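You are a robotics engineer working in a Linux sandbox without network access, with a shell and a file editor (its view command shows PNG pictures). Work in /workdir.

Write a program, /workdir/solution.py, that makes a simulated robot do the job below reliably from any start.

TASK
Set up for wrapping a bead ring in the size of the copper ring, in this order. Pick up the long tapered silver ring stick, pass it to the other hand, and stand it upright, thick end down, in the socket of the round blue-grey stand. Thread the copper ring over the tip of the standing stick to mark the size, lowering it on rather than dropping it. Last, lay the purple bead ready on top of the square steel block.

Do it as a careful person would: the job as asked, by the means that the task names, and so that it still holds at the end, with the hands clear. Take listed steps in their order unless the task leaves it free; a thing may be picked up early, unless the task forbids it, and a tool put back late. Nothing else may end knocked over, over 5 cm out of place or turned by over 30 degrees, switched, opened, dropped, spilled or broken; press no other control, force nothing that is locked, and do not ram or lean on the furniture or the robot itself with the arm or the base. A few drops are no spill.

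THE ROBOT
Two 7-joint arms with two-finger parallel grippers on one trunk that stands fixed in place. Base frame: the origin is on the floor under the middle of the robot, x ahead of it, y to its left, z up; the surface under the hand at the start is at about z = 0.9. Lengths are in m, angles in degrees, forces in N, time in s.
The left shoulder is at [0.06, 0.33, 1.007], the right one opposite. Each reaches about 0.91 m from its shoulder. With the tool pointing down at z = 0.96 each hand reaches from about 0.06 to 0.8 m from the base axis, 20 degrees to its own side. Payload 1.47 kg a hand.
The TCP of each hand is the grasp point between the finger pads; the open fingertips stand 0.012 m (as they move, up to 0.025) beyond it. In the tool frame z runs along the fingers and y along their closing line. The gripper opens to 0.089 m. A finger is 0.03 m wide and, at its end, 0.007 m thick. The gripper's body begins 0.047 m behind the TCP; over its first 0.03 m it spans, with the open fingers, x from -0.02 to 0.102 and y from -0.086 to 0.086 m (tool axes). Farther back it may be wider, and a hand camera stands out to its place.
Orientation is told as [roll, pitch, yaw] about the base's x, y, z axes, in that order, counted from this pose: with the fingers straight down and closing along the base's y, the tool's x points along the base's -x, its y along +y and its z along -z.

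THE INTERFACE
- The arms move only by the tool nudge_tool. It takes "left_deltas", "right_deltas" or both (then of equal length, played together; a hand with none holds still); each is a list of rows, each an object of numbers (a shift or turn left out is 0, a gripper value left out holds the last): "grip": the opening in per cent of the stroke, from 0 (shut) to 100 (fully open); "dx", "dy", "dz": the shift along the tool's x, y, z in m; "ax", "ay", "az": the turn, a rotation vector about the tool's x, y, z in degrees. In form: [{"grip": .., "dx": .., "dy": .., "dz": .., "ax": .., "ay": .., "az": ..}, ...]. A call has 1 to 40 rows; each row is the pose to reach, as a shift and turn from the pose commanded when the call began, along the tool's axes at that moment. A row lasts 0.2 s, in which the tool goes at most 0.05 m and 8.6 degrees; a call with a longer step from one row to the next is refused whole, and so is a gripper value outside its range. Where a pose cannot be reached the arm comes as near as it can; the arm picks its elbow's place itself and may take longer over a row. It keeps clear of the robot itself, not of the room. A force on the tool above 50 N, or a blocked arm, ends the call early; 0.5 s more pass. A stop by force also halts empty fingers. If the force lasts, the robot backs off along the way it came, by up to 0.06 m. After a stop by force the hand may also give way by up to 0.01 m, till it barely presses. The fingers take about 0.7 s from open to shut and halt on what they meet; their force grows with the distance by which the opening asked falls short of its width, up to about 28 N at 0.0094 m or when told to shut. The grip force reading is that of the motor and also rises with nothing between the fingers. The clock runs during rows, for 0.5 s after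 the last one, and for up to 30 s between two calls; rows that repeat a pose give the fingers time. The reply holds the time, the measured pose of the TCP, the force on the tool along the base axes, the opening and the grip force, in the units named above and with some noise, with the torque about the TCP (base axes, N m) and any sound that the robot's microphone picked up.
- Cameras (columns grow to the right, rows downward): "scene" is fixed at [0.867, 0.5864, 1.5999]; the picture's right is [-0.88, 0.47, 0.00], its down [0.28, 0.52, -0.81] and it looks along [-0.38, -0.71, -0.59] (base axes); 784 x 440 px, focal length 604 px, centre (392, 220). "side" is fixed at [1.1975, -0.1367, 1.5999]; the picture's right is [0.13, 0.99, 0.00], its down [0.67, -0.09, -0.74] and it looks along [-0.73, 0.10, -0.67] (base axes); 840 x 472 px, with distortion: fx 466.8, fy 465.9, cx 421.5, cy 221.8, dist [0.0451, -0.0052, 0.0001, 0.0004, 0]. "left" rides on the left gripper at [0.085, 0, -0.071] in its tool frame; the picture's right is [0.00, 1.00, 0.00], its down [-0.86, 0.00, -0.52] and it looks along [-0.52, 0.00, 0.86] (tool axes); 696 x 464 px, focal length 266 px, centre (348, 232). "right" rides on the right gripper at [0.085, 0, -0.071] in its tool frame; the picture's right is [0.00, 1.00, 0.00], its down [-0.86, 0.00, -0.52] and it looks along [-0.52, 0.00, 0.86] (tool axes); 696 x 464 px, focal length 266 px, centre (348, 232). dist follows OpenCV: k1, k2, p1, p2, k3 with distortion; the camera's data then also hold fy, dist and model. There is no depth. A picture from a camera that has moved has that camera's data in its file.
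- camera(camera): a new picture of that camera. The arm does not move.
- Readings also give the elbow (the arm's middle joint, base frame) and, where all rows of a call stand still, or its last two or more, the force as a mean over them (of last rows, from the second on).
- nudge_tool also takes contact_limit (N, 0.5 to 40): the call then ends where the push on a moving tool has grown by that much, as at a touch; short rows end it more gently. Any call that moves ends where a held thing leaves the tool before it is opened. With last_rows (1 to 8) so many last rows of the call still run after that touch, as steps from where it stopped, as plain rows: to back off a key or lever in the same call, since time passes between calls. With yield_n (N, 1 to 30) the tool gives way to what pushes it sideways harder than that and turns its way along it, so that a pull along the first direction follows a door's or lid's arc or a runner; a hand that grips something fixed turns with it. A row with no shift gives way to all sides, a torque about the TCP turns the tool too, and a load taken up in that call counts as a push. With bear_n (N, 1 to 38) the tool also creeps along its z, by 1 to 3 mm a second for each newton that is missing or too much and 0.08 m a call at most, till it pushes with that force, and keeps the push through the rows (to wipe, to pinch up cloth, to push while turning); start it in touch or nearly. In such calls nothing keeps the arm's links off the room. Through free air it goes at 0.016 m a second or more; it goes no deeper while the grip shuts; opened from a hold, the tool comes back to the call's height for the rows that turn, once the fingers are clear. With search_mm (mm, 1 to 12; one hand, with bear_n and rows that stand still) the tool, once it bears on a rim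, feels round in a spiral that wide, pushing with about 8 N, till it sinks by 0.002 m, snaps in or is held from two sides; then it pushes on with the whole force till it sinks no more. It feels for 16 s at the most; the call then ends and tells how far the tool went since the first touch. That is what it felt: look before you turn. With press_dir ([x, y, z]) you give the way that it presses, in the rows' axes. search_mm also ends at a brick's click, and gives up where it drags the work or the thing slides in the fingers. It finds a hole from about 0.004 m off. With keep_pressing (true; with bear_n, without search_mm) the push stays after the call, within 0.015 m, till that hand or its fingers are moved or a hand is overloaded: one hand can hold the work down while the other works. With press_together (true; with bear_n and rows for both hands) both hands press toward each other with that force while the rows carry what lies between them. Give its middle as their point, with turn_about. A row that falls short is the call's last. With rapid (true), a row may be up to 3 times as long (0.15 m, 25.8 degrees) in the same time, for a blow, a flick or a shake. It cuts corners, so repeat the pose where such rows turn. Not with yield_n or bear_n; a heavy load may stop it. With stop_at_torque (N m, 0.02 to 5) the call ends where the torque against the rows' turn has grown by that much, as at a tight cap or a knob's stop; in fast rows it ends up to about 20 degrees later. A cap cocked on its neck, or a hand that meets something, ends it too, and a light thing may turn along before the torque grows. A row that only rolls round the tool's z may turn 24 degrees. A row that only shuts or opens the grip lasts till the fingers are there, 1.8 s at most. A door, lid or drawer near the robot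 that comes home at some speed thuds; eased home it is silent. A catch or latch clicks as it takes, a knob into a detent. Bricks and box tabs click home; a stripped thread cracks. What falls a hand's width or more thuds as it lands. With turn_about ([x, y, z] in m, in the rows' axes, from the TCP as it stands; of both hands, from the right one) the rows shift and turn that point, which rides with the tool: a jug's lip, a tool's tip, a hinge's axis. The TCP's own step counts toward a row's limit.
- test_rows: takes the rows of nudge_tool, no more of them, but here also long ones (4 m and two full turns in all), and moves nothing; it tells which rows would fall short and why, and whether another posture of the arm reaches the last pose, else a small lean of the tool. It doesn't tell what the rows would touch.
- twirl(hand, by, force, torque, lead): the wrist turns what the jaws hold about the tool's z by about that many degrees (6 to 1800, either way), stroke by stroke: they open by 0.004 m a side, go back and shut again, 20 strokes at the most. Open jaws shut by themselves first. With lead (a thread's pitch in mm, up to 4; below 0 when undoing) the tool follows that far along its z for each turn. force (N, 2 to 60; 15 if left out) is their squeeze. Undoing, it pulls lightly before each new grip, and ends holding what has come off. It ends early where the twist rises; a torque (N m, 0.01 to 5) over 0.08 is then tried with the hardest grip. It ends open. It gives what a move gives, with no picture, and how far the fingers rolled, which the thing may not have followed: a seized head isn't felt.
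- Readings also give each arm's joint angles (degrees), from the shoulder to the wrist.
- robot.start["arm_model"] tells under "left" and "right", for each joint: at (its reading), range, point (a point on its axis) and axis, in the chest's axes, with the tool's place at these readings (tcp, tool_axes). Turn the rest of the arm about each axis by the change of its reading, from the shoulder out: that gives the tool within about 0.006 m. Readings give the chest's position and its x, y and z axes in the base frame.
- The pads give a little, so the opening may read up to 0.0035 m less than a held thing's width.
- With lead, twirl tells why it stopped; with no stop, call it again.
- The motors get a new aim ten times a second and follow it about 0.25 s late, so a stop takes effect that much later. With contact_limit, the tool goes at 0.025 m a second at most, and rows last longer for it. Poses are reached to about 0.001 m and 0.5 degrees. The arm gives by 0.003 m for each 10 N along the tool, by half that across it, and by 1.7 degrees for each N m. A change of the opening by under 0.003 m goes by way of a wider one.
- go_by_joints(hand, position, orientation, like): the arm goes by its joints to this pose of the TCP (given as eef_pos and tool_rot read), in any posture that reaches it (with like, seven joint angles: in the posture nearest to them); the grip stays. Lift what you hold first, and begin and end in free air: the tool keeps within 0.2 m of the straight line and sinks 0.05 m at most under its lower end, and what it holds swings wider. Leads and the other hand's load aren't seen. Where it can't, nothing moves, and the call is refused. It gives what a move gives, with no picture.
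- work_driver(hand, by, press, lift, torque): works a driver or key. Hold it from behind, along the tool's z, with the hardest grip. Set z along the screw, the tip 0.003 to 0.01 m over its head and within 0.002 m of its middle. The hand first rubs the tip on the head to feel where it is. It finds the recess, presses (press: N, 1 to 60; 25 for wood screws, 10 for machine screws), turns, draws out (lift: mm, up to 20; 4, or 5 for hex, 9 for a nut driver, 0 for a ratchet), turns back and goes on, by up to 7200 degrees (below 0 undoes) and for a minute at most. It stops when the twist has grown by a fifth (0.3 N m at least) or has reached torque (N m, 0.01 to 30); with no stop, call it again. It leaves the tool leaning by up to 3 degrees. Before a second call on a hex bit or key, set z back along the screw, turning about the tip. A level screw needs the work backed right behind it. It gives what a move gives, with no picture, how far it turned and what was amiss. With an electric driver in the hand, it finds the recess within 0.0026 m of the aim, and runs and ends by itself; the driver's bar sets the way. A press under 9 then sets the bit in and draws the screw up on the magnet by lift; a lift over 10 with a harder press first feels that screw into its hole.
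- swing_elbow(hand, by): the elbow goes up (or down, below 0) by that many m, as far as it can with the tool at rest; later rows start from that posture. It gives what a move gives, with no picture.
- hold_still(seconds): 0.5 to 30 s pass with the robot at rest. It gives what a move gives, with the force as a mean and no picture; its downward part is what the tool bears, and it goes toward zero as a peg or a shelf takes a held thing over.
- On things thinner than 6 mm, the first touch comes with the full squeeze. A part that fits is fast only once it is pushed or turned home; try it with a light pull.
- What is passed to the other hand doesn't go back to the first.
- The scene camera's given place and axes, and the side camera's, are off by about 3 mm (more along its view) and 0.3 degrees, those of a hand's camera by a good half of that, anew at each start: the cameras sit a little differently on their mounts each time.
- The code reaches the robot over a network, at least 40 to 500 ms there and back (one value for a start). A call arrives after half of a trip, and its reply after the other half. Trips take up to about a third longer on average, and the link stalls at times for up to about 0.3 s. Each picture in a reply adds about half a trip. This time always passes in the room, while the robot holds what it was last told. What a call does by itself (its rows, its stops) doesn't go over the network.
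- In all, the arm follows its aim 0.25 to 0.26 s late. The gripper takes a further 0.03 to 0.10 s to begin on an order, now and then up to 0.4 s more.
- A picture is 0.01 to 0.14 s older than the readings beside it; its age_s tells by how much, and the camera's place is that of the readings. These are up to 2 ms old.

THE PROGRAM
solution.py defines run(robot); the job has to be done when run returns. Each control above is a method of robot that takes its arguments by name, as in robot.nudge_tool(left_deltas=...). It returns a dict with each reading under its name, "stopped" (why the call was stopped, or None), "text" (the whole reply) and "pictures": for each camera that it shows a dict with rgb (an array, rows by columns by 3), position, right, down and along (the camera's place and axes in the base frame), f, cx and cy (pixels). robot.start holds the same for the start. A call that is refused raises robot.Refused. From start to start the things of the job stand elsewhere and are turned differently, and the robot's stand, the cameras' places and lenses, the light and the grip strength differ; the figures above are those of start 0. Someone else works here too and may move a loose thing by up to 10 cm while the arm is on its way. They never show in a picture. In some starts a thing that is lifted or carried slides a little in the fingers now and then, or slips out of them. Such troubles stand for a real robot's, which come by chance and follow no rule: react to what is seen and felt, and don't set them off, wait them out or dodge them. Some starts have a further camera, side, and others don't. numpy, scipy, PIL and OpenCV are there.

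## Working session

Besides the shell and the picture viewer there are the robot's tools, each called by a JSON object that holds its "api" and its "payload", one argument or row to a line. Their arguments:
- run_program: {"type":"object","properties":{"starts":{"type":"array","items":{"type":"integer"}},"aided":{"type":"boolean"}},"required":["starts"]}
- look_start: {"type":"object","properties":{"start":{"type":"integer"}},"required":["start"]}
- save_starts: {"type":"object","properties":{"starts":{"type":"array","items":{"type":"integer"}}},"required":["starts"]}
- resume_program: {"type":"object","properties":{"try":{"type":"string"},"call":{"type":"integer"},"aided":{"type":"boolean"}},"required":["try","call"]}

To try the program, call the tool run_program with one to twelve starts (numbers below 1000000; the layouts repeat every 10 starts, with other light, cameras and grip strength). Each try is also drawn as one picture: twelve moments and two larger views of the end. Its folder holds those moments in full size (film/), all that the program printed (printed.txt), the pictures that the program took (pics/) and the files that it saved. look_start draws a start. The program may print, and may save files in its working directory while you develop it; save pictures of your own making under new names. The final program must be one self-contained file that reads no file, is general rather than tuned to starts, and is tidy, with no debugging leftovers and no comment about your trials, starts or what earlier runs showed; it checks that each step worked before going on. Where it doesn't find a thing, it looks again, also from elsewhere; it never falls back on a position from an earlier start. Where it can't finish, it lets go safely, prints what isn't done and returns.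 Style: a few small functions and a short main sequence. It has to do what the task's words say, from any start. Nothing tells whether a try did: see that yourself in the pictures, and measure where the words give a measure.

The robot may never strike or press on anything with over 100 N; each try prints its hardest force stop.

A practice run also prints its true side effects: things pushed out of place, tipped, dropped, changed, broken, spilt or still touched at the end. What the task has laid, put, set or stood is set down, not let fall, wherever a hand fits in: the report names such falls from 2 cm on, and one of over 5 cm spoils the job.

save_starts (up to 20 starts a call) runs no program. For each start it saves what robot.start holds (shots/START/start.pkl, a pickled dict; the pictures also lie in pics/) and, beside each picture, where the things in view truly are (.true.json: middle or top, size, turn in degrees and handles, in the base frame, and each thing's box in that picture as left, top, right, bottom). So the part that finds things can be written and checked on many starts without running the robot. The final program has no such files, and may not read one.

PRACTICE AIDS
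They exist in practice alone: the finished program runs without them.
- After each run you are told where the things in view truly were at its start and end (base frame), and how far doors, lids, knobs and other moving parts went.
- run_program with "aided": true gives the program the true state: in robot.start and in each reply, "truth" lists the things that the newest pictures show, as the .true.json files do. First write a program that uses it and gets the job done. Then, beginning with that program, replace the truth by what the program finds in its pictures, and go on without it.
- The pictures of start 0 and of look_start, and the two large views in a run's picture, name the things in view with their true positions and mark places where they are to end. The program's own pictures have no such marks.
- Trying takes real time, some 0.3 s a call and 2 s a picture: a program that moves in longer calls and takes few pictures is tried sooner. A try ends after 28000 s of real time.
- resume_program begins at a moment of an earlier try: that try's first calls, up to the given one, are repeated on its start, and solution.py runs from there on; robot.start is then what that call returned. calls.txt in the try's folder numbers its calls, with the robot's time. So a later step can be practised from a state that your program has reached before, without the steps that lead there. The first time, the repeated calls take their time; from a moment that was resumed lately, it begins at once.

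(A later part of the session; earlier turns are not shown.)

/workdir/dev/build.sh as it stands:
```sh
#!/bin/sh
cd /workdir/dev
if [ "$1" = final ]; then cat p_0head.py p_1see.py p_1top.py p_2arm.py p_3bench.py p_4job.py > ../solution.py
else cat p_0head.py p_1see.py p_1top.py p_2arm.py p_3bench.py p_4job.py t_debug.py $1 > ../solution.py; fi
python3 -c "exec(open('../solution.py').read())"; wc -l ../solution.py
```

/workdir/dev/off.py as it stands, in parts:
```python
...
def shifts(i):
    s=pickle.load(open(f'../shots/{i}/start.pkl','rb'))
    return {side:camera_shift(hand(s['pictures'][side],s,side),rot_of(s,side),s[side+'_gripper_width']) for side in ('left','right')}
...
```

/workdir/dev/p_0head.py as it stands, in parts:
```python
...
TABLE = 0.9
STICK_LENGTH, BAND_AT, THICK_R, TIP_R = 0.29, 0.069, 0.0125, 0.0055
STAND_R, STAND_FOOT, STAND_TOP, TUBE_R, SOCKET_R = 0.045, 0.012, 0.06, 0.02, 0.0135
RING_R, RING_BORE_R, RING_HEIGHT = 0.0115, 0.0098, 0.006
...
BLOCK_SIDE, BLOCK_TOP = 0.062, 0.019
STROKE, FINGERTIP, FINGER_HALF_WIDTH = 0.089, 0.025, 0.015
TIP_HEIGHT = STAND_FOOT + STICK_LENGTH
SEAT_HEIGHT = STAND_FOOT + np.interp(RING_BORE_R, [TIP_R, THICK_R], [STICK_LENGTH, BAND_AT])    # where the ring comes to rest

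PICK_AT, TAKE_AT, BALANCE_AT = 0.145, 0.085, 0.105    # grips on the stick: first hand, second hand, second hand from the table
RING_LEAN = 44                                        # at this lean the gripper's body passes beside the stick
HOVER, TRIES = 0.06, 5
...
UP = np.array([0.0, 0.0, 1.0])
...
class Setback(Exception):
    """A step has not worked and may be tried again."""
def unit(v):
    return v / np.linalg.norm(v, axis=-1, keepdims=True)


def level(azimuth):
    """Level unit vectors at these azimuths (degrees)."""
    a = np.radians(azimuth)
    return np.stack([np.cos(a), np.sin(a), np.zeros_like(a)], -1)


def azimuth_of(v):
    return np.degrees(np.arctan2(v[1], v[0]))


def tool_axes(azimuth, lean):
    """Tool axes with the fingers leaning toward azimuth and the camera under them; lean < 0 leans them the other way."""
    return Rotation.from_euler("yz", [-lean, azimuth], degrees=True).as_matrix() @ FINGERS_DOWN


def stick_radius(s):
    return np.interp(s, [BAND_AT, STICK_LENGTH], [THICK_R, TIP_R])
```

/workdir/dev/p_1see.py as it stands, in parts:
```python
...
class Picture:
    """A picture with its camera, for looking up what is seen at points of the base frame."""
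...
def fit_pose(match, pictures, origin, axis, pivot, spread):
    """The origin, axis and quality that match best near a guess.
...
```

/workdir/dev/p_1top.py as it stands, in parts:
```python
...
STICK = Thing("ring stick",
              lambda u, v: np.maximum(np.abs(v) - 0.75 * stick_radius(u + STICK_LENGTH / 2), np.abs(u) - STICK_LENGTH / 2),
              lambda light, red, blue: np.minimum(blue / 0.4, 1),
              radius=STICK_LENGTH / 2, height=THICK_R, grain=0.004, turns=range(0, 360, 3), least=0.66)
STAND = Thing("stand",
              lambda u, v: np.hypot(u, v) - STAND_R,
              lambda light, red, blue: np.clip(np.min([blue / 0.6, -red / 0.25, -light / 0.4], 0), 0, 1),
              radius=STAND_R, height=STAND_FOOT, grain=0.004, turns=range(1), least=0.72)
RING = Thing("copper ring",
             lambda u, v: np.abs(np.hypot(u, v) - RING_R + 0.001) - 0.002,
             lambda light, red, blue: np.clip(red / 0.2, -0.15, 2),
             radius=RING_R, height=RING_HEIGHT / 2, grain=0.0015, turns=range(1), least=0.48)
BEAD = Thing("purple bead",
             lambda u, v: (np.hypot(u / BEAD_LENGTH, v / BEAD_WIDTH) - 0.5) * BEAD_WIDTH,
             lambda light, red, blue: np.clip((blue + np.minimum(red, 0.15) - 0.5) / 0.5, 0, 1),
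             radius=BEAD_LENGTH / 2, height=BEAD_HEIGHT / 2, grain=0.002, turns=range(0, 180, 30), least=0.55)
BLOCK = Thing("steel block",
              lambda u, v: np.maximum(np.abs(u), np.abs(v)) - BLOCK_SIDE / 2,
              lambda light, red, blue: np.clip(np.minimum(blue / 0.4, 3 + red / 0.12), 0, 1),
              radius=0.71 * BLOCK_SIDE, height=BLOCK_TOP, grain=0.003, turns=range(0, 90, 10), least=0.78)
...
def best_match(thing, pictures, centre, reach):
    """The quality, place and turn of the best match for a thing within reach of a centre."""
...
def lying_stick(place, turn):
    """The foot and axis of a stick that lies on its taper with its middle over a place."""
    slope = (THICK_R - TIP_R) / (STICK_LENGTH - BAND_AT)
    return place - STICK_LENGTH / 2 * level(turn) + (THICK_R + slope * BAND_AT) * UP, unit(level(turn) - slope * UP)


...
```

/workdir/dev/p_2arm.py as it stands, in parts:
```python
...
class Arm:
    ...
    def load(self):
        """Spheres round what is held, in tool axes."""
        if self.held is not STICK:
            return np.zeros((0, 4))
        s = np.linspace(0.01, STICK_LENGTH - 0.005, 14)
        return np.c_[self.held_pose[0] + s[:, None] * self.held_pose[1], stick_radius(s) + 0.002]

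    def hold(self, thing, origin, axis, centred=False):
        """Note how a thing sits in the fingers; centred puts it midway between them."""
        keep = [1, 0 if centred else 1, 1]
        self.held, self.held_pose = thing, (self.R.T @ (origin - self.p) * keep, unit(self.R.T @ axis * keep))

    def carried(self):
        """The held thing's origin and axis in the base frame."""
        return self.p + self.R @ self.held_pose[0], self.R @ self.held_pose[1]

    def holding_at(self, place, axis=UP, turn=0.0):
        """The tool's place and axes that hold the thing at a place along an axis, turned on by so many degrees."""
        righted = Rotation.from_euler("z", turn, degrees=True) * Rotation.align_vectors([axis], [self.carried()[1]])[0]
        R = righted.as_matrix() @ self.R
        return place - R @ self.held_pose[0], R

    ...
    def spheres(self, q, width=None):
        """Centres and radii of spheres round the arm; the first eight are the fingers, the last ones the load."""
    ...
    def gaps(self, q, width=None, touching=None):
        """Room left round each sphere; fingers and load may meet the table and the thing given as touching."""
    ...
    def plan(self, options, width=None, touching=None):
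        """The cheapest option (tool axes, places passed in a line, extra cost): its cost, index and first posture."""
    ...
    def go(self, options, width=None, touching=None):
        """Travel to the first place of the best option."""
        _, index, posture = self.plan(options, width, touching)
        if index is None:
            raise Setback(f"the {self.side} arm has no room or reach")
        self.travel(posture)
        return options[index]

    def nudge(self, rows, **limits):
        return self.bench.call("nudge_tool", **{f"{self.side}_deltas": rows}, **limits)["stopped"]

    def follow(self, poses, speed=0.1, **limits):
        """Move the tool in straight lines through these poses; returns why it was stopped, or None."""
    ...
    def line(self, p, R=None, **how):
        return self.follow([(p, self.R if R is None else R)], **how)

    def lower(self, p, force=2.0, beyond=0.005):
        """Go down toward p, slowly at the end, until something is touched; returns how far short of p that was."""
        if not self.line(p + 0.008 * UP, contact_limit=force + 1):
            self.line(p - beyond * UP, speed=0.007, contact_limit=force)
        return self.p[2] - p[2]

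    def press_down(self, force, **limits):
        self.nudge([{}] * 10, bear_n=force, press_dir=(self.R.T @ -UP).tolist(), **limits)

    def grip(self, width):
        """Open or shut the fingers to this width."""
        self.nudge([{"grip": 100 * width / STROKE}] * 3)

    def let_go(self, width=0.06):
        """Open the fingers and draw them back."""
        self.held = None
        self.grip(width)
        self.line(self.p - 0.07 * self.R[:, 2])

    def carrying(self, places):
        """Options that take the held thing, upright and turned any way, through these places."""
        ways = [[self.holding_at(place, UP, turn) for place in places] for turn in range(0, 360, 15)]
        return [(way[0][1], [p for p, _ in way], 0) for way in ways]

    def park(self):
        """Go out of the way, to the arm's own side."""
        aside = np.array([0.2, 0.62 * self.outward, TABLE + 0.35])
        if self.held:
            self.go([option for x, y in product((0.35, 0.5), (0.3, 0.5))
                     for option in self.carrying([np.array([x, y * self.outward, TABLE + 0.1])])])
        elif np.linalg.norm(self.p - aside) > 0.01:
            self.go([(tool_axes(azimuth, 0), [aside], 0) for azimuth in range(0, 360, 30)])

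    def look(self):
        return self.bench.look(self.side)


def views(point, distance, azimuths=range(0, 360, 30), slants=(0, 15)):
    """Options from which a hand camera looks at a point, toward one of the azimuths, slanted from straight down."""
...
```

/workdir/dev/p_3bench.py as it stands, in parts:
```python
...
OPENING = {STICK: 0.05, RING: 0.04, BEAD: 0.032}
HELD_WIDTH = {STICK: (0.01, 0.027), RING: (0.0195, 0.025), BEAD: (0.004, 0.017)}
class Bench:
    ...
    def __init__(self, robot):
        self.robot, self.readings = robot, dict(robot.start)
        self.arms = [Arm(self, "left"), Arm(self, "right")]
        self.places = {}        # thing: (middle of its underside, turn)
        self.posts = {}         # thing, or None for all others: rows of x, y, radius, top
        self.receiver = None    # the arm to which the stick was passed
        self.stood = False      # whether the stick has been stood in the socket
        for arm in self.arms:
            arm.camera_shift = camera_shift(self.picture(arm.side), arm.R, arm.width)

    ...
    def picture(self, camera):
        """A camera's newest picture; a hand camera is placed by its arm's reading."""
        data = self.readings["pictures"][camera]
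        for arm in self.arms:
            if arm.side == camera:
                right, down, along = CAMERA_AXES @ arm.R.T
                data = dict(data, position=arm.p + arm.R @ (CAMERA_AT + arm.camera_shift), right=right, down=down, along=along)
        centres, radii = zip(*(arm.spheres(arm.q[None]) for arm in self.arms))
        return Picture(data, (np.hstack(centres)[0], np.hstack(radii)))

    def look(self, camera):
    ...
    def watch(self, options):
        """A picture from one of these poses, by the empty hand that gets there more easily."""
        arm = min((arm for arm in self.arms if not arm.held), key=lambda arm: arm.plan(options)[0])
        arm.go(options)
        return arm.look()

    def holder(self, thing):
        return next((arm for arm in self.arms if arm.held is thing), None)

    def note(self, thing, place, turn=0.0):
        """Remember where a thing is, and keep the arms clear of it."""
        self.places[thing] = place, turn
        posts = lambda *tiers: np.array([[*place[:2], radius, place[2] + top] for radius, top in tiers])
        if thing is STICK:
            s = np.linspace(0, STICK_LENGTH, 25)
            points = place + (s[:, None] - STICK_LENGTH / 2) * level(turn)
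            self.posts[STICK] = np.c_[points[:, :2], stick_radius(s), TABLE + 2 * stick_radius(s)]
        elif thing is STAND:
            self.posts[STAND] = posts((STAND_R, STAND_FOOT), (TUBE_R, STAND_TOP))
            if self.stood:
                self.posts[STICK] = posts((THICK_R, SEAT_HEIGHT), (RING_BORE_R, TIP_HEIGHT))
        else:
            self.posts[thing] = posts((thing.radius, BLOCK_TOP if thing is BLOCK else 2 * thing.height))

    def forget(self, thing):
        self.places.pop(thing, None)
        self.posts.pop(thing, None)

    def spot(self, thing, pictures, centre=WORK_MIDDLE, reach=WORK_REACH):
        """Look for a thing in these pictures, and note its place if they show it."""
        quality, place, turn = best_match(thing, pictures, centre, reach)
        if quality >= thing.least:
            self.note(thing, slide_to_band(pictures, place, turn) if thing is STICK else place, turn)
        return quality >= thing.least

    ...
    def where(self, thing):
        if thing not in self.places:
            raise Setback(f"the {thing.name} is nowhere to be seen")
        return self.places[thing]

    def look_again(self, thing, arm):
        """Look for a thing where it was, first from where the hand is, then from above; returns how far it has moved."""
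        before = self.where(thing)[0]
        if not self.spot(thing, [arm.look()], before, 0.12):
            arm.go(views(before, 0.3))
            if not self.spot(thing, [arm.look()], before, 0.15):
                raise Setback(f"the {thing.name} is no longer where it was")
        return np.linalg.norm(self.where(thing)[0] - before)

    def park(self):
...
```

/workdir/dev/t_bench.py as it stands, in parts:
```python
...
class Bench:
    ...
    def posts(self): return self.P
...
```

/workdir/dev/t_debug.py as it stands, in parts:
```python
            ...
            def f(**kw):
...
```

```bash
cd /workdir/dev; cp p_*.py old/; python3 - <<'E'
def sub(f,a,b):
    s=open(f).read(); assert s.count(a)==1,(f,a,s.count(a)); open(f,'w').write(s.replace(a,b))
sub('p_0head.py','PICK_AT, TAKE_AT, BALANCE_AT = 0.145, 0.085, 0.105','PICK_AT, TAKE_AT, BALANCE_AT = 0.135, 0.085, 0.11 ')
sub('p_2arm.py','''    def press_down(self, force, **limits):
        self.nudge([{}] * 10, bear_n=force, press_dir=(self.R.T @ -UP).tolist(), **limits)
''','''    def bearing_down(self, force):
        return {"bear_n": force, "press_dir": (self.R.T @ -UP).tolist()}
''')
sub('p_2arm.py','''        """Open the fingers and draw them back."""
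        self.held = None
        self.grip(width)
        self.line(self.p - 0.07 * self.R[:, 2])
''','''        """Open the fingers, and draw them back if they are close to something."""
        self.held = None
        self.grip(width)
        if self.gaps(self.q[None])[0, :8].min() < 0.03:
            self.line(self.p - 0.07 * self.R[:, 2], contact_limit=15)
''')
sub('p_2arm.py','''    def carrying(self, places):
        """Options that take the held thing, upright and turned any way, through these places."""
        ways = [[self.holding_at(place, UP, turn) for place in places] for turn in range(0, 360, 15)]
        return [(way[0][1], [p for p, _ in way], 0) for way in ways]
''','''    def carrying(self, places, tilt=0):
        """Options that take the held thing through these places, turned any way, upright or tilted about the closing line."""
        axis = Rotation.from_rotvec(tilt * self.R[:, 1], degrees=True).apply(UP)
        ways = [[self.holding_at(place, axis, turn) for place in places] for turn in range(0, 360, 15)]
        return [(way[0][1], [p for p, _ in way], abs(tilt) / 5) for way in ways]
''')
sub('p_3bench.py','''        self.stood = False      # whether the stick has been stood in the socket''','''        self.stood = False      # whether the stick has gone into the socket and not been seen elsewhere since''')
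sub('p_3bench.py','''        centres, radii = zip(*(arm.spheres(arm.q[None]) for arm in self.arms))
        return Picture(data, (np.hstack(centres)[0], np.hstack(radii)))
''','''        spheres = [arm.spheres(arm.q[None]) for arm in self.arms]
        if self.stood and STAND in self.places:
            heights = np.linspace(STAND_TOP + 0.02, TIP_HEIGHT, 20)
            spheres.append((self.places[STAND][0] + heights[None, :, None] * UP, stick_radius(heights)))
        centres, radii = zip(*spheres)
        return Picture(data, (np.hstack(centres)[0], np.hstack(radii)))
''')
sub('p_3bench.py','''            self.posts[STICK] = np.c_[points[:, :2], stick_radius(s), TABLE + 2 * stick_radius(s)]
        elif thing is STAND:
            self.posts[STAND] = posts((STAND_R, STAND_FOOT), (TUBE_R, STAND_TOP))
            if self.stood:
                self.posts[STICK] = posts((THICK_R, SEAT_HEIGHT), (RING_BORE_R, TIP_HEIGHT))
''','''            self.posts[STICK] = np.c_[points[:, :2], stick_radius(s), TABLE + 2 * stick_radius(s)]
            self.stood = False
        elif thing is STAND:
            stick = [(THICK_R, SEAT_HEIGHT), (RING_BORE_R, TIP_HEIGHT)] if self.stood else []
            self.posts[STAND] = posts((STAND_R, STAND_FOOT), (TUBE_R, STAND_TOP), *stick)
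''')
s=open('p_3bench.py').read()
a=s.index("    def look_again"); b=s.index("    def park")
s=s[:a]+'''    def look_again(self, thing, arm):
        """Look for a thing where it was, first from where the hand is, then from above."""
        before = self.where(thing)[0]
        if not self.spot(thing, [arm.look()], before, 0.12):
            arm.go(views(before, 0.3))
            if not self.spot(thing, [arm.look()], before, 0.15):
                raise Setback(f"the {thing.name} is no longer where it was")

'''+s[b:]
open('p_3bench.py','w').write(s)
E
cat > p_4job.py <<'E'
# ---------------------------------------------------------------- picking up and putting down

def grasps(thing, place, turn, at=PICK_AT):
    """Options for gripping a thing that lies at a place, with the lowest corner of the fingertips on the surface."""
    if thing is STICK:
        place = place + (at - STICK_LENGTH / 2) * level(turn)
        ways = [(turn, -lean, lean / 40) for lean in range(15, 45, 5)] + [(turn, 1, 2), (turn, 15, 4)]
    elif thing is RING:
        ways = [(azimuth, RING_LEAN, 0) for azimuth in range(0, 360, 10)]
    else:
        ways = [(turn + 45 * k, lean, (0, 6, 3, 6)[k % 4] + abs(lean) / 8) for k in range(8) for lean in (1, 15, -15, 30, -30)]
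    options = []
    for azimuth, lean, cost in ways:
        R = tool_axes(azimuth, lean)
        corner_to_middle = np.clip(thing.height / np.tan(np.radians(2 * lean)), -FINGER_HALF_WIDTH, FINGER_HALF_WIDTH)
        p = place - corner_to_middle * level(azimuth) - R @ [FINGER_HALF_WIDTH * np.sign(lean), 0, FINGERTIP]
        options.append((R, [p + HOVER * UP, p], cost))
    return options


def grasp_cost(arm, thing, place, turn=0.0, touching=None):
    return arm.plan(grasps(thing, place, turn), OPENING[thing], touching or thing)[0]


def hover(arm, thing, options):
    """Go to the start of the best option for a thing's place, until a look from there confirms it; returns the way on."""
    arm.go(options(*arm.bench.where(thing)), touching=thing)
    for _ in range(4):
        arm.bench.look_again(thing, arm)
        looked_from = arm.p
        places = arm.go(options(*arm.bench.where(thing)), touching=thing)[1]
        if np.linalg.norm(arm.p - looked_from) < 0.025:
            return places
    raise Setback(f"the {thing.name} does not stay in one place")


def shut_on(arm, thing):
    arm.grip(0)
    if not HELD_WIDTH[thing][0] < arm.width < HELD_WIDTH[thing][1]:
        arm.let_go()
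        raise Setback(f"the fingers missed the {thing.name}")


def pick(bench, thing, later_cost):
    """Pick a thing up with the arm for which this and what follows cost least; returns that arm."""
    bench.park()
    arm = min(bench.arms, key=lambda arm: grasp_cost(arm, thing, *bench.where(thing)) + min(later_cost(arm), 100))
    arm.grip(OPENING[thing])
    at = BALANCE_AT if arm is bench.receiver else PICK_AT
    above, down = hover(arm, thing, lambda place, turn: grasps(thing, place, turn, at))
    if arm.lower(down) > 0.004:
        arm.line(above)
        raise Setback(f"the fingers met something over the {thing.name}")
    arm.line(arm.p + 0.0007 * UP)
    shut_on(arm, thing)
    place, turn = bench.where(thing)
    arm.hold(thing, *(lying_stick(place, turn) if thing is STICK else (place + thing.height * UP, UP)), centred=True)
    bench.forget(thing)
    arm.line(arm.p + HOVER * UP)
    return arm


def put_down(arm):
    """Lay what an arm holds on a free part of the table."""
    origin, axis = arm.held_pose
    if arm.held is STICK:
        lean = np.degrees(np.arctan2(axis[2], -axis[0]))
        options = [(tool_axes(azimuth, lean), [np.array([x, y, TABLE + FINGERTIP + height]) for height in (0.08, 0.015)], 0)
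                   for x, y, azimuth in product((0.45, 0.6), (-0.3, 0, 0.3), range(0, 360, 45))]
    else:
        options = [option for x, y in product((0.45, 0.6), (-0.3, 0, 0.3))
                   for option in arm.carrying([np.array([x, y, TABLE + height]) for height in (0.06, 0.004)])]
    arm.lower(arm.go(options, touching=arm.held)[1][1], beyond=0.03)
    arm.let_go(OPENING[arm.held])


# ---------------------------------------------------------------- measuring close up

def measure_held(arm, pictures, shifts, tilt):
    """Find how a thing sits in the fingers; it may have slid along and across its axis and tilted between the pads."""
    origin, axis = arm.carried()
    closing = arm.R[:, 1]
    across = np.cross(closing, axis)
    match, fair, good = (stick_score, 0.5, 0.85) if arm.held is STICK else (ring_score, 0.25, 0.4)
    fits = []
    for doubt in (1, 2, 3):
        spread = [doubt * shifts[0] * axis, doubt * shifts[1] * across, 0.0008 * closing, doubt * tilt * across, 0.012 * closing]
        fits.append(fit_pose(match, pictures, origin, axis, (arm.p - origin) @ axis, spread))
        if fits[-1][2] > good:
            break
    origin, axis, quality = max(fits, key=lambda fit: fit[2])
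    if quality < fair:
        raise Setback(f"the {arm.held.name} cannot be made out in the fingers")
    arm.hold(arm.held, origin, axis)


def measure_upright(match, pictures, origin, doubt):
    """The origin and the quality of the best fit for an upright thing that is expected near a place."""
    spread = [0.0005 * UP, doubt * level(0), doubt * level(90), 0.002 * level(0), 0.002 * level(90)]
    return fit_pose(match, pictures, origin, UP, 0, spread)[::2]


def watchers(arm, point, distance, apart, slants):
    """Have the other hand look at a point too, from about so many degrees round; returns the arms that see it."""
    options = [(R, places, abs(abs(by) - apart) / 15) for by in range(-165, 195, 15) if abs(by) >= 45
               for R, places, _ in views(point, distance, [azimuth_of(arm.R[:, 2]) + by], slants)]
    try:
        arm.other.go(options)
    except Setback:
        return [arm]
    return [arm.other, arm]


# ---------------------------------------------------------------- the three steps

def pass_stick(giver):
    """Hold the stick upright over the table and let the other hand take it lower down."""
    taker, height = giver.other, TABLE + 0.08
    taker.park()
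    taker.grip(0.06)
    giver.go([option for x, y in product((0.42, 0.5, 0.58), (-0.12, 0, 0.12)) for option in giver.carrying([np.array([x, y, height])])
              if 35 < -giver.outward * azimuth_of(option[0][:, 2]) < 70])

    def takes():
        foot, axis = giver.carried()
        options = []
        for apart, lean in product((80, 90, 100, 115, 130), (50, 55, 60)):
            azimuth = azimuth_of(giver.R[:, 2]) + giver.outward * apart
            R = tool_axes(azimuth, lean)
            p = foot + TAKE_AT * axis - 0.005 * R[:, 2]
            options.append((R, [p - 0.08 * level(azimuth), p], abs(apart - 90) / 20))
        return options

    R = taker.go(takes(), touching=STICK)[0]
    measure_held(giver, [taker.look(), giver.look()], (0.008, 0.003), 0.06)
    giver.line(*giver.holding_at(np.r_[giver.carried()[0][:2], height]))
    R, (before, at), _ = max(takes(), key=lambda option: np.trace(option[0].T @ R))
    taker.line(before, R)
    if taker.line(at, contact_limit=4):
        taker.line(before)
        raise Setback("the second hand bumped into the stick")
    shut_on(taker, STICK)
    taker.hold(STICK, *giver.carried(), centred=True)
    giver.bench.receiver = taker
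    giver.let_go()


def line_up_stick(arm):
    """Hold the stick upright over the socket, and measure both until they are in line."""
    stand = arm.bench.where(STAND)[0]
    over = (STAND_TOP + 0.03) * UP
    arm.go(arm.carrying([stand + over, stand + STAND_FOOT * UP]), touching=STAND)
    arms = watchers(arm, stand + STAND_TOP * UP, 0.2, 90, (50, 60, 70))
    for _ in range(3):
        pictures = [watcher.look() for watcher in arms]
        place, quality = measure_upright(stand_score, pictures, stand, 0.003)
        if quality < 0.25:
            raise Setback("the stand is no longer where it was")
        stand = np.r_[place[:2], TABLE]
        measure_held(arm, pictures, (0.003, 0.002), 0.04)
        if np.linalg.norm(arm.carried()[0] - stand - over) < 0.006:
            break
        arm.line(*arm.holding_at(stand + over), contact_limit=4)
    return stand


def sink_stick(arm, stand):
    """Tilt the stick, hook its lower edge into the socket, draw it to the far wall and right it as it sinks; returns how deep."""
    side = level(azimuth_of(arm.R[:, 1] * np.sign(arm.R[:, 1] @ (stand - arm.other.p))))
    rim, tilted = stand + STAND_TOP * UP, unit(UP + 0.18 * side)
    arm.line(*arm.holding_at(rim + 0.025 * UP - 0.004 * side, tilted))
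    rim[2] += arm.lower(arm.holding_at(rim - 0.004 * side, tilted)[0], 1.5, beyond=0.008)
    arm.follow([arm.holding_at(rim + 0.004 * side, tilted), arm.holding_at(rim + 0.001 * side)], 0.004, **arm.bearing_down(3))
    if arm.carried()[0][2] < rim[2] - 0.006:
        arm.nudge([{}] * 25, **arm.bearing_down(4))
    return rim[2] - arm.carried()[0][2]


def insert_stick(arm):
    bench = arm.bench
    arm.other.park()
    for _ in range(3):
        stand = line_up_stick(arm)
        bench.stood = True
        bench.note(STAND, stand)
        if sink_stick(arm, stand) > STAND_TOP - STAND_FOOT - 0.005:
            return arm.let_go()
        arm.line(arm.holding_at(stand + (STAND_TOP + 0.03) * UP)[0], speed=0.05)
        bench.stood = False
        bench.note(STAND, stand)
    raise Setback("the stick does not go into the socket")


def stand_stick(bench):
    def later_cost(arm):
        if bench.receiver:
            return 0 if arm is bench.receiver else 100
        return grasp_cost(arm.other, RING, bench.where(STAND)[0] + 0.1 * UP, touching=STAND)

    arm = bench.holder(STICK) or pick(bench, STICK, later_cost)
    if arm is not bench.receiver:
        pass_stick(arm)
    insert_stick(bench.receiver)


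def stick_stands(bench):
    foot = bench.where(STAND)[0] + STAND_FOOT * UP
    options = views(foot + STICK_LENGTH / 2 * UP, 0.23, slants=(65, 80))
    return bench.stood and measure_upright(stick_score, [bench.watch(options)], foot, 0.002)[1] > 0.4


def thread_ring(bench):
    stand = bench.where(STAND)[0]
    later_cost = lambda arm: sum(grasp_cost(arm, RING, stand + h * UP, touching=STAND) for h in (SEAT_HEIGHT, TIP_HEIGHT))
    arm = bench.holder(RING) or pick(bench, RING, later_cost)
    arm.other.park()
    options = arm.carrying([stand + h * UP for h in (TIP_HEIGHT + 0.025, TIP_HEIGHT - 0.06, SEAT_HEIGHT)])
    arm.go([(R, places, 3 * arm.outward * R[1, 2]) for R, places, _ in options], touching=STAND)    # best from its own side
    pictures = [watcher.look() for watcher in watchers(arm, stand + TIP_HEIGHT * UP, 0.17, 145, (50, 60))]
    foot, quality = measure_upright(stick_score, pictures, stand + STAND_FOOT * UP, 0.0015)
    if quality < 0.3:
        raise Setback("the stick is no longer where it was")
    measure_held(arm, pictures, (0.0015, 0.002), 0.1)
    over, R = arm.holding_at(foot + (STICK_LENGTH + RING.height) * UP)
    home = over - (TIP_HEIGHT + RING.height - SEAT_HEIGHT) * UP
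    arm.line(over + 0.012 * UP, R)
    if arm.lower(over, beyond=0.008) > -0.006 or not -0.013 < arm.lower(home, beyond=0.015) < 0.012:
        arm.line(over + 0.025 * UP)
        raise Setback("the ring did not go down the stick")
    arm.let_go(0.05)


def ring_is_on(bench):
    seat = bench.where(STAND)[0] + SEAT_HEIGHT * UP
    picture = bench.watch(views(seat, 0.2, slants=(65, 80)))
    spread = [0.004 * UP, 0.001 * level(0), 0.001 * level(90), 0.02 * level(0), 0.02 * level(90)]
    return fit_pose(ring_score, [picture], seat, UP, 0, spread)[2] > 0.25


def lay_bead(bench):
    def layings(place, _):
        places = [place + (BLOCK_TOP + BEAD.height + height) * UP for height in (0.04, 0)]
        return [option for tilt in (0, 12, -12, 25, -25) for option in arm.carrying(places, tilt)]

    later_cost = lambda arm: grasp_cost(arm, BEAD, bench.where(BLOCK)[0] + BLOCK_TOP * UP, touching=BLOCK)
    arm = bench.holder(BEAD) or pick(bench, BEAD, later_cost)
    arm.other.park()
    above, down = hover(arm, BLOCK, layings)
    if not -0.006 < arm.lower(down, beyond=0.008) < 0.014:
        arm.line(above)
        raise Setback("the bead did not come down on the block")
    arm.let_go(0.03)


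def bead_is_on(bench):
    top = bench.where(BLOCK)[0] + BLOCK_TOP * UP
    quality, place, _ = best_match(BEAD, [bench.watch(views(top, 0.18, slants=(0, 15, 30)))], top, BLOCK_SIDE / 2)
    return quality > BEAD.least and np.linalg.norm(place - top) < BLOCK_SIDE / 2 - BEAD.radius


E
sed -n '/^# -* the job$/,$p' old/p_4job.py >> p_4job.py; ./build.sh
```

```text
1084 ../solution.py
```

{"api": "run_program", "payload": {
  "starts": [30,31,32,33,34,35,36,37,38,39],
  "aided": true
}}

```text
start 30: the program ran to its end; ended at 364 s after 143 calls; force stops 0; side effects: none; picture: runs/017_start30/film.png
truly, at the start (base frame, m): ring stick middle [0.737, -0.086, 0.91], turned 90.0 degrees; ring stick stand socket top [0.35, 0.08, 0.912], turned -90.0 degrees; copper ring middle [0.362, 0.162, 0.903], turned -112.0 degrees; amethyst bead middle [0.206, -0.213, 0.903], turned -151.0 degrees; steel bench block top [0.586, -0.002, 0.919], turned 5.0 degrees; ring stick stand middle [0.35, 0.08, 0.93], turned -90.0 degrees; jade bead middle [0.42, -0.17, 0.903], turned -90.0 degrees; steel bench block middle [0.586, -0.002, 0.909], turned 13.0 degrees
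truly, at the end (base frame, m): ring stick middle [0.352, 0.081, 1.057], turned -83.0 degrees; ring stick stand socket top [0.352, 0.081, 0.912], turned -91.0 degrees; copper ring middle [0.352, 0.081, 1.068], turned -100.0 degrees; amethyst bead middle [0.582, 0.001, 0.922], turned -121.0 degrees; steel bench block top [0.586, -0.002, 0.919], turned 5.0 degrees
truly, parts that move: green ring box lid turns from 0 (shut) to 95 (open) degrees: -0 at the start, -0 to -0 on the way, -0 at the end; wire nippers handle turns from 20 (shut) to 0 (open) degrees: 20 at the start, 20 to 20 on the way, 20 at the end; chain-nose pliers handle turns from 34 (shut) to 0 (open) degrees: 34 at the start, 34 to 34 on the way, 34 at the end
ok

start 31: the program ran to its end; ended at 422 s after 148 calls; force stops 0; side effects: none; picture: runs/017_start31/film.png
truly, at the start (base frame, m): ring stick middle [0.787, -0.236, 0.91], turned 90.0 degrees; ring stick stand socket top [0.4, -0.07, 0.912], turned -90.0 degrees; copper ring middle [0.454, 0.058, 0.903], turned 124.0 degrees; amethyst bead middle [0.417, -0.375, 0.903], turned -11.0 degrees; steel bench block top [0.711, -0.11, 0.919], turned -77.0 degrees; ring stick stand middle [0.4, -0.07, 0.93], turned -90.0 degrees; jade bead middle [0.47, -0.32, 0.903], turned -90.0 degrees; steel bench block middle [0.711, -0.11, 0.909], turned -69.0 degrees
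truly, at the end (base frame, m): ring stick middle [0.401, -0.071, 1.057], turned -143.0 degrees; ring stick stand socket top [0.402, -0.071, 0.912], turned -90.0 degrees; copper ring middle [0.401, -0.071, 1.068], turned -115.0 degrees; amethyst bead middle [0.705, -0.106, 0.922], turned -129.0 degrees; steel bench block top [0.711, -0.11, 0.919], turned -77.0 degrees
truly, parts that move: green ring box lid turns from 0 (shut) to 95 (open) degrees: -0 at the start, -0 to -0 on the way, -0 at the end; wire nippers handle turns from 20 (shut) to 0 (open) degrees: 20 at the start, 20 to 20 on the way, 20 at the end; chain-nose pliers handle turns from 34 (shut) to 0 (open) degrees: 34 at the start, 34 to 34 on the way, 34 at the end
ok

start 32: the program ran to its end; ended at 308 s after 123 calls; force stops 0; side effects: none; picture: runs/017_start32/film.png
truly, at the start (base frame, m): ring stick middle [0.737, -0.086, 0.91], turned 90.0 degrees; ring stick stand socket top [0.35, 0.08, 0.912], turned -90.0 degrees; copper ring middle [0.289, 0.252, 0.903], turned 166.0 degrees; amethyst bead middle [0.272, -0.245, 0.903], turned 155.0 degrees; steel bench block top [0.534, -0.078, 0.919], turned -40.0 degrees; jade bead middle [0.42, -0.17, 0.903], turned -90.0 degrees; ring stick stand middle [0.35, 0.08, 0.93], turned -90.0 degrees; steel bench block middle [0.534, -0.078, 0.909], turned -32.0 degrees
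truly, at the end (base frame, m): ring stick middle [0.35, 0.08, 1.057], turned -84.0 degrees; ring stick stand socket top [0.35, 0.08, 0.912], turned -90.0 degrees; copper ring middle [0.35, 0.08, 1.067], turned -105.0 degrees; amethyst bead middle [0.535, -0.079, 0.922], turned 125.0 degrees; steel bench block top [0.534, -0.078, 0.919], turned -40.0 degrees
truly, parts that move: green ring box lid turns from 0 (shut) to 95 (open) degrees: -0 at the start, -0 to -0 on the way, -0 at the end; wire nippers handle turns from 20 (shut) to 0 (open) degrees: 20 at the start, 20 to 20 on the way, 20 at the end; chain-nose pliers handle turns from 34 (shut) to 0 (open) degrees: 34 at the start, 34 to 34 on the way, 34 at the end
ok

start 33: the program ran to its end; ended at 355 s after 131 calls; force stops 0; side effects: none; picture: runs/017_start33/film.png
truly, at the start (base frame, m): ring stick middle [0.787, 0.264, 0.91], turned 90.0 degrees; ring stick stand socket top [0.4, 0.43, 0.912], turned -90.0 degrees; copper ring middle [0.477, 0.375, 0.903], turned 62.0 degrees; amethyst bead middle [0.439, 0.223, 0.903], turned 49.0 degrees; steel bench block top [0.612, 0.072, 0.919], turned -132.0 degrees; ring stick stand middle [0.4, 0.43, 0.93], turned -90.0 degrees; jade bead middle [0.47, 0.18, 0.903], turned -90.0 degrees; steel bench block middle [0.612, 0.072, 0.909], turned -124.0 degrees
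truly, at the end (base frame, m): ring stick middle [0.4, 0.43, 1.057], turned -140.0 degrees; ring stick stand socket top [0.4, 0.43, 0.912], turned -90.0 degrees; copper ring middle [0.4, 0.43, 1.066], turned -178.0 degrees; amethyst bead middle [0.611, 0.076, 0.922], turned 34.0 degrees; steel bench block top [0.612, 0.072, 0.919], turned -132.0 degrees; ring stick stand middle [0.4, 0.43, 0.93], turned -90.0 degrees
truly, parts that move: chain-nose pliers handle turns from 34 (shut) to 0 (open) degrees: 34 at the start, 34 to 34 on the way, 34 at the end; wire nippers handle turns from 20 (shut) to 0 (open) degrees: 20 at the start, 20 to 20 on the way, 20 at the end
ok

start 34: the program ran to its end; ended at 374 s after 134 calls; force stops 0; side effects: none; picture: runs/017_start34/film.png
truly, at the start (base frame, m): ring stick middle [0.787, -0.136, 0.91], turned 90.0 degrees; ring stick stand socket top [0.4, 0.03, 0.912], turned -90.0 degrees; copper ring middle [0.29, 0.192, 0.903], turned 49.0 degrees; amethyst bead middle [0.486, 0.036, 0.903], turned -116.0 degrees; steel bench block top [0.52, -0.04, 0.919], turned 98.0 degrees; ring stick stand middle [0.4, 0.03, 0.93], turned -90.0 degrees; jade bead middle [0.47, -0.22, 0.903], turned -90.0 degrees; steel bench block middle [0.52, -0.04, 0.909], turned 106.0 degrees
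truly, at the end (base frame, m): ring stick middle [0.402, 0.03, 1.057], turned -98.0 degrees; ring stick stand socket top [0.402, 0.03, 0.912], turned -90.0 degrees; copper ring middle [0.402, 0.03, 1.067], turned 139.0 degrees; amethyst bead middle [0.521, -0.038, 0.922], turned -111.0 degrees; steel bench block top [0.52, -0.04, 0.919], turned 98.0 degrees
truly, parts that move: green ring box lid turns from 0 (shut) to 95 (open) degrees: -0 at the start, -0 to -0 on the way, -0 at the end; wire nippers handle turns from 20 (shut) to 0 (open) degrees: 20 at the start, 20 to 20 on the way, 20 at the end; chain-nose pliers handle turns from 34 (shut) to 0 (open) degrees: 34 at the start, 34 to 34 on the way, 34 at the end
ok

start 35: the program ran to its end; ended at 305 s after 120 calls; force stops 0; side effects: none; picture: runs/017_start35/film.png
truly, at the start (base frame, m): ring stick middle [0.737, -0.086, 0.91], turned 90.0 degrees; ring stick stand socket top [0.35, 0.08, 0.912], turned -90.0 degrees; copper ring middle [0.305, 0.24, 0.903], turned -122.0 degrees; amethyst bead middle [0.202, -0.151, 0.903], turned -113.0 degrees; steel bench block top [0.619, 0.124, 0.919], turned 119.0 degrees; jade bead middle [0.42, -0.17, 0.903], turned -90.0 degrees; ring stick stand middle [0.35, 0.08, 0.93], turned -90.0 degrees; steel bench block middle [0.619, 0.124, 0.909], turned 127.0 degrees
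truly, at the end (base frame, m): ring stick middle [0.35, 0.081, 1.057], turned 7.0 degrees; ring stick stand socket top [0.35, 0.081, 0.912], turned -90.0 degrees; copper ring middle [0.35, 0.081, 1.066], turned -31.0 degrees; amethyst bead middle [0.62, 0.126, 0.922], turned -53.0 degrees; steel bench block top [0.619, 0.124, 0.919], turned 119.0 degrees
truly, parts that move: green ring box lid turns from 0 (shut) to 95 (open) degrees: -0 at the start, -0 to -0 on the way, -0 at the end; wire nippers handle turns from 20 (shut) to 0 (open) degrees: 20 at the start, 20 to 20 on the way, 20 at the end; chain-nose pliers handle turns from 34 (shut) to 0 (open) degrees: 34 at the start, 34 to 34 on the way, 34 at the end
ok

start 36: the program ran to its end; ended at 315 s after 128 calls; force stops 0; side effects: none; picture: runs/017_start36/film.png
truly, at the start (base frame, m): ring stick middle [0.737, -0.086, 0.91], turned 90.0 degrees; ring stick stand socket top [0.35, 0.08, 0.912], turned -90.0 degrees; copper ring middle [0.4, 0.234, 0.903], turned -14.0 degrees; amethyst bead middle [0.263, 0.05, 0.903], turned 36.0 degrees; steel bench block top [0.496, -0.239, 0.919], turned -51.0 degrees; ring stick stand middle [0.35, 0.08, 0.93], turned -90.0 degrees; jade bead middle [0.42, -0.17, 0.903], turned -90.0 degrees; steel bench block middle [0.496, -0.239, 0.909], turned -43.0 degrees
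truly, at the end (base frame, m): ring stick middle [0.349, 0.083, 1.057], turned -8.0 degrees; ring stick stand socket top [0.349, 0.083, 0.912], turned -90.0 degrees; copper ring middle [0.349, 0.083, 1.069], turned 98.0 degrees; amethyst bead middle [0.494, -0.238, 0.922], turned -23.0 degrees; steel bench block top [0.496, -0.239, 0.919], turned -51.0 degrees
truly, parts that move: green ring box lid turns from 0 (shut) to 95 (open) degrees: -0 at the start, -0 to -0 on the way, -0 at the end; wire nippers handle turns from 20 (shut) to 0 (open) degrees: 20 at the start, 20 to 20 on the way, 20 at the end; chain-nose pliers handle turns from 34 (shut) to 0 (open) degrees: 34 at the start, 34 to 34 on the way, 34 at the end
ok

start 37: the program ran to its end; ended at 363 s after 134 calls; force stops 0; side effects: none; picture: runs/017_start37/film.png
truly, at the start (base frame, m): ring stick middle [0.787, -0.236, 0.91], turned 90.0 degrees; ring stick stand socket top [0.4, -0.07, 0.912], turned -90.0 degrees; copper ring middle [0.259, -0.099, 0.903], turned 152.0 degrees; amethyst bead middle [0.369, -0.165, 0.903], turned 146.0 degrees; steel bench block top [0.581, -0.174, 0.919], turned -163.0 degrees; ring stick stand middle [0.4, -0.07, 0.93], turned -90.0 degrees; jade bead middle [0.47, -0.32, 0.903], turned -90.0 degrees; steel bench block middle [0.581, -0.174, 0.909], turned -155.0 degrees
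truly, at the end (base frame, m): ring stick middle [0.403, -0.07, 1.057], turned -97.0 degrees; ring stick stand socket top [0.402, -0.07, 0.912], turned -90.0 degrees; copper ring middle [0.403, -0.069, 1.068], turned -11.0 degrees; amethyst bead middle [0.575, -0.18, 0.922], turned 117.0 degrees; steel bench block top [0.581, -0.174, 0.919], turned -163.0 degrees
truly, parts that move: green ring box lid turns from 0 (shut) to 95 (open) degrees: -0 at the start, -0 to -0 on the way, -0 at the end; wire nippers handle turns from 20 (shut) to 0 (open) degrees: 20 at the start, 20 to 20 on the way, 20 at the end; chain-nose pliers handle turns from 34 (shut) to 0 (open) degrees: 34 at the start, 34 to 34 on the way, 34 at the end
ok

start 38: the program ran to its end; ended at 321 s after 132 calls; force stops 0; side effects: none; picture: runs/017_start38/film.png
truly, at the start (base frame, m): ring stick middle [0.737, -0.086, 0.91], turned 90.0 degrees; ring stick stand socket top [0.35, 0.08, 0.912], turned -90.0 degrees; copper ring middle [0.378, 0.192, 0.903], turned 155.0 degrees; amethyst bead middle [0.212, -0.161, 0.903], turned 116.0 degrees; steel bench block top [0.493, -0.223, 0.919], turned -33.0 degrees; jade bead middle [0.42, -0.17, 0.903], turned -90.0 degrees; steel bench block middle [0.493, -0.223, 0.909], turned -25.0 degrees; ring stick stand middle [0.35, 0.08, 0.93], turned -90.0 degrees
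truly, at the end (base frame, m): ring stick middle [0.348, 0.081, 1.057], turned -130.0 degrees; ring stick stand socket top [0.348, 0.081, 0.912], turned -90.0 degrees; copper ring middle [0.348, 0.081, 1.068], turned -161.0 degrees; amethyst bead middle [0.485, -0.225, 0.922], turned 116.0 degrees; steel bench block top [0.493, -0.223, 0.919], turned -33.0 degrees
truly, parts that move: green ring box lid turns from 0 (shut) to 95 (open) degrees: -0 at the start, -0 to -0 on the way, -0 at the end; wire nippers handle turns from 20 (shut) to 0 (open) degrees: 20 at the start, 20 to 20 on the way, 20 at the end; chain-nose pliers handle turns from 34 (shut) to 0 (open) degrees: 34 at the start, 34 to 34 on the way, 34 at the end
ok

start 39: the program ran to its end; ended at 367 s after 150 calls; force stops 0; side effects: none; picture: runs/017_start39/film.png
truly, at the start (base frame, m): ring stick middle [0.787, -0.236, 0.91], turned 90.0 degrees; ring stick stand socket top [0.4, -0.07, 0.912], turned -90.0 degrees; copper ring middle [0.41, 0.218, 0.903], turned -128.0 degrees; amethyst bead middle [0.442, -0.434, 0.903], turned -145.0 degrees; steel bench block top [0.504, -0.067, 0.919], turned -2.0 degrees; ring stick stand middle [0.4, -0.07, 0.93], turned -90.0 degrees; steel bench block middle [0.504, -0.067, 0.909], turned 6.0 degrees; jade bead middle [0.47, -0.32, 0.903], turned -90.0 degrees
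truly, at the end (base frame, m): ring stick middle [0.403, -0.07, 1.057], turned -128.0 degrees; ring stick stand socket top [0.403, -0.07, 0.912], turned -90.0 degrees; copper ring middle [0.403, -0.07, 1.068], turned -83.0 degrees; amethyst bead middle [0.504, -0.067, 0.922], turned 156.0 degrees; steel bench block top [0.504, -0.067, 0.919], turned -2.0 degrees
truly, parts that move: green ring box lid turns from 0 (shut) to 95 (open) degrees: -0 at the start, -0 to -0 on the way, -0 at the end; wire nippers handle turns from 20 (shut) to 0 (open) degrees: 20 at the start, 20 to 20 on the way, 20 at the end; chain-nose pliers handle turns from 34 (shut) to 0 (open) degrees: 34 at the start, 34 to 34 on the way, 34 at the end
ok
```

View /workdir/runs/017_start34/film.png

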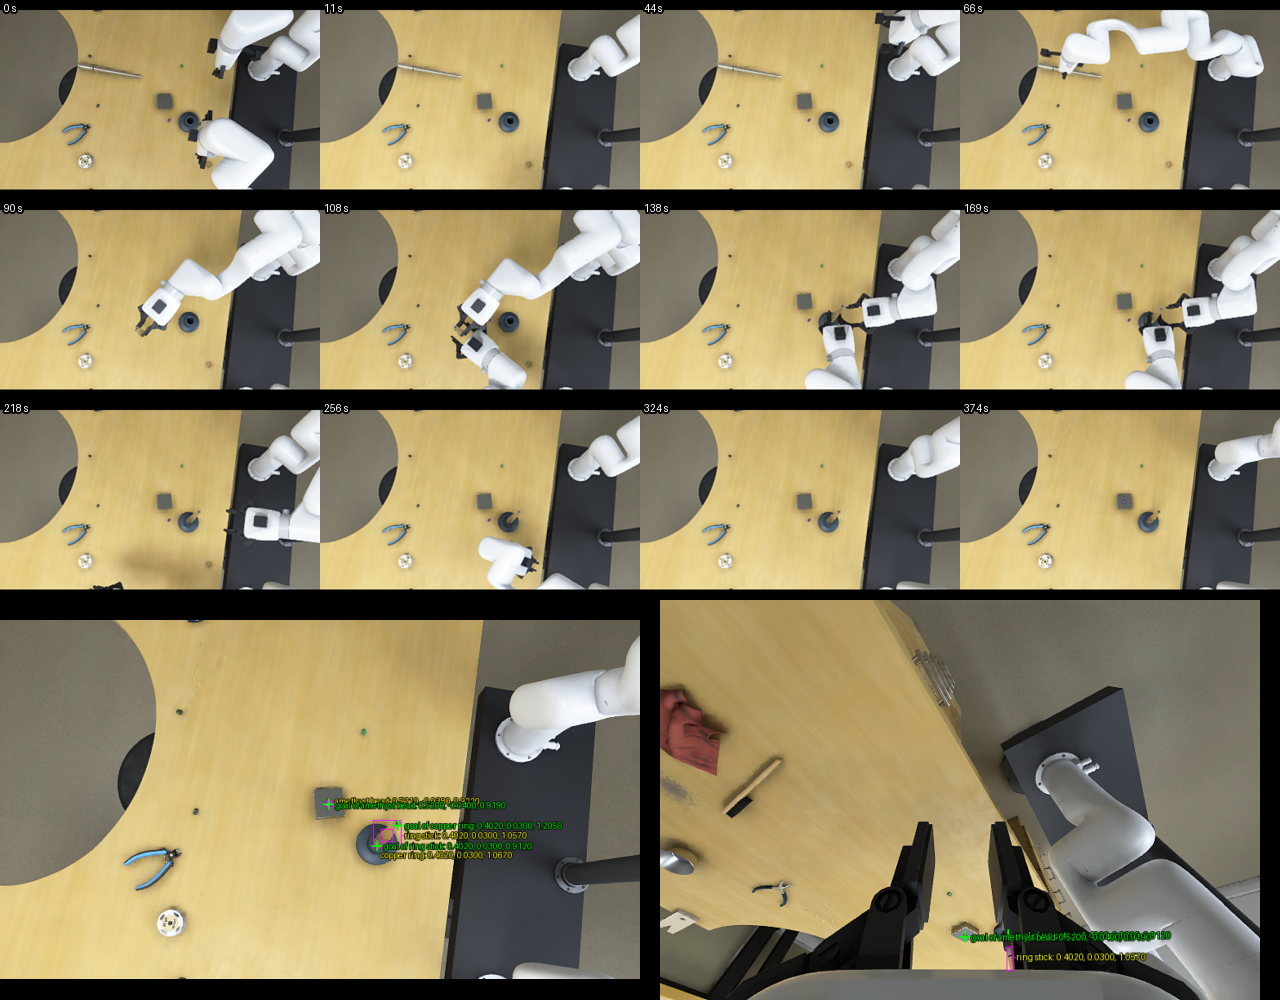

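```bash
cd /workdir/dev; cat > stats.py <<'E'
import sys,pickle,glob,collections,numpy as np,os
d=collections.defaultdict(list)
for pat in sys.argv[1:]:
  for run in sorted(glob.glob(f'/workdir/runs/{pat}')):
    if not os.path.exists(run+'/rec.pkl'): continue
    for r in pickle.load(open(run+'/rec.pkl','rb')):
        if r['kind']=='fit': d[r['who']].append((r['out'][2],run.split('start')[-1],r['n']))
        else: d[r['thing']+(' survey' if len(r['pics'])>1 else ' check' if np.isscalar(r['reach']) and r['reach']<.05 else ' close')].append((r['out'][0],run.split('start')[-1],r['n']))
for k,v in d.items():
    v.sort(); q=[x[0] for x in v]; print('%-26s n %3d med %.2f max %.2f  low:'%(k,len(q),np.median(q),q[-1]),' '.join('%.2f(%s@%d)'%x for x in v[:4]))
E
python3 stats.py '017_*'; grep -c REFUSED ../runs/017_*/log.txt | tr '\n' ' '; grep -h "camera side" ../runs/017_*/log.txt | wc -l
```

```text
ring stick survey          n  10 med 0.81 max 0.83  low: 0.75(37@17) 0.76(30@16) 0.77(38@17) 0.79(36@16)
stand survey               n  10 med 0.90 max 0.92  low: 0.88(37@17) 0.88(39@17) 0.89(38@17) 0.89(30@16)
copper ring survey         n  10 med 0.72 max 0.83  low: 0.61(36@16) 0.61(34@16) 0.64(33@17) 0.69(35@16)
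purple bead survey         n  10 med 0.76 max 0.79  low: 0.72(34@16) 0.74(36@16) 0.75(32@16) 0.75(33@17)
steel block survey         n  10 med 0.90 max 0.92  low: 0.86(33@17) 0.89(37@17) 0.90(32@16) 0.90(31@17)
ring stick close           n  14 med 0.85 max 0.87  low: 0.81(31@27) 0.81(34@25) 0.83(37@26) 0.83(39@26)
pass_stick.held            n  10 med 1.40 max 1.53  low: 1.19(34@40) 1.19(37@40) 1.27(36@38) 1.34(31@41)
line_up_stick.upright      n  19 med 0.41 max 0.47  low: 0.35(30@56) 0.37(30@66) 0.37(39@60) 0.37(39@84)
line_up_stick.held         n  26 med 0.97 max 1.21  low: 0.40(30@66) 0.49(30@56) 0.49(30@56) 0.55(30@66)
stick_stands.upright       n  10 med 1.85 max 2.01  low: 1.52(33@65) 1.77(38@80) 1.78(32@63) 1.78(30@75)
copper ring close          n  10 med 0.74 max 0.76  low: 0.71(39@100) 0.72(38@86) 0.73(36@80) 0.73(30@89)
thread_ring.upright        n  10 med 0.97 max 1.03  low: 0.90(37@99) 0.91(31@111) 0.94(36@93) 0.95(34@97)
thread_ring.held           n  10 med 0.52 max 0.58  low: 0.44(37@99) 0.46(34@97) 0.51(35@84) 0.51(36@93)
ring_is_on                 n  10 med 0.47 max 0.56  low: 0.36(33@98) 0.38(34@106) 0.43(37@108) 0.45(39@121)
purple bead close          n  10 med 0.88 max 0.90  low: 0.80(36@111) 0.84(34@115) 0.86(37@116) 0.86(32@105)
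steel block close          n  10 med 0.91 max 0.93  low: 0.86(32@114) 0.87(37@125) 0.88(39@140) 0.90(31@138)
purple bead check          n  10 med 0.86 max 0.89  low: 0.73(39@148) 0.81(32@121) 0.82(37@132) 0.85(36@127)
../runs/017_start30/log.txt:5 ../runs/017_start31/log.txt:0 ../runs/017_start32/log.txt:0 ../runs/017_start33/log.txt:2 ../runs/017_start34/log.txt:0 ../runs/017_start35/log.txt:0 ../runs/017_start36/log.txt:0 ../runs/017_start37/log.txt:0 ../runs/017_start38/log.txt:0 ../runs/017_start39/log.txt:0 10
```

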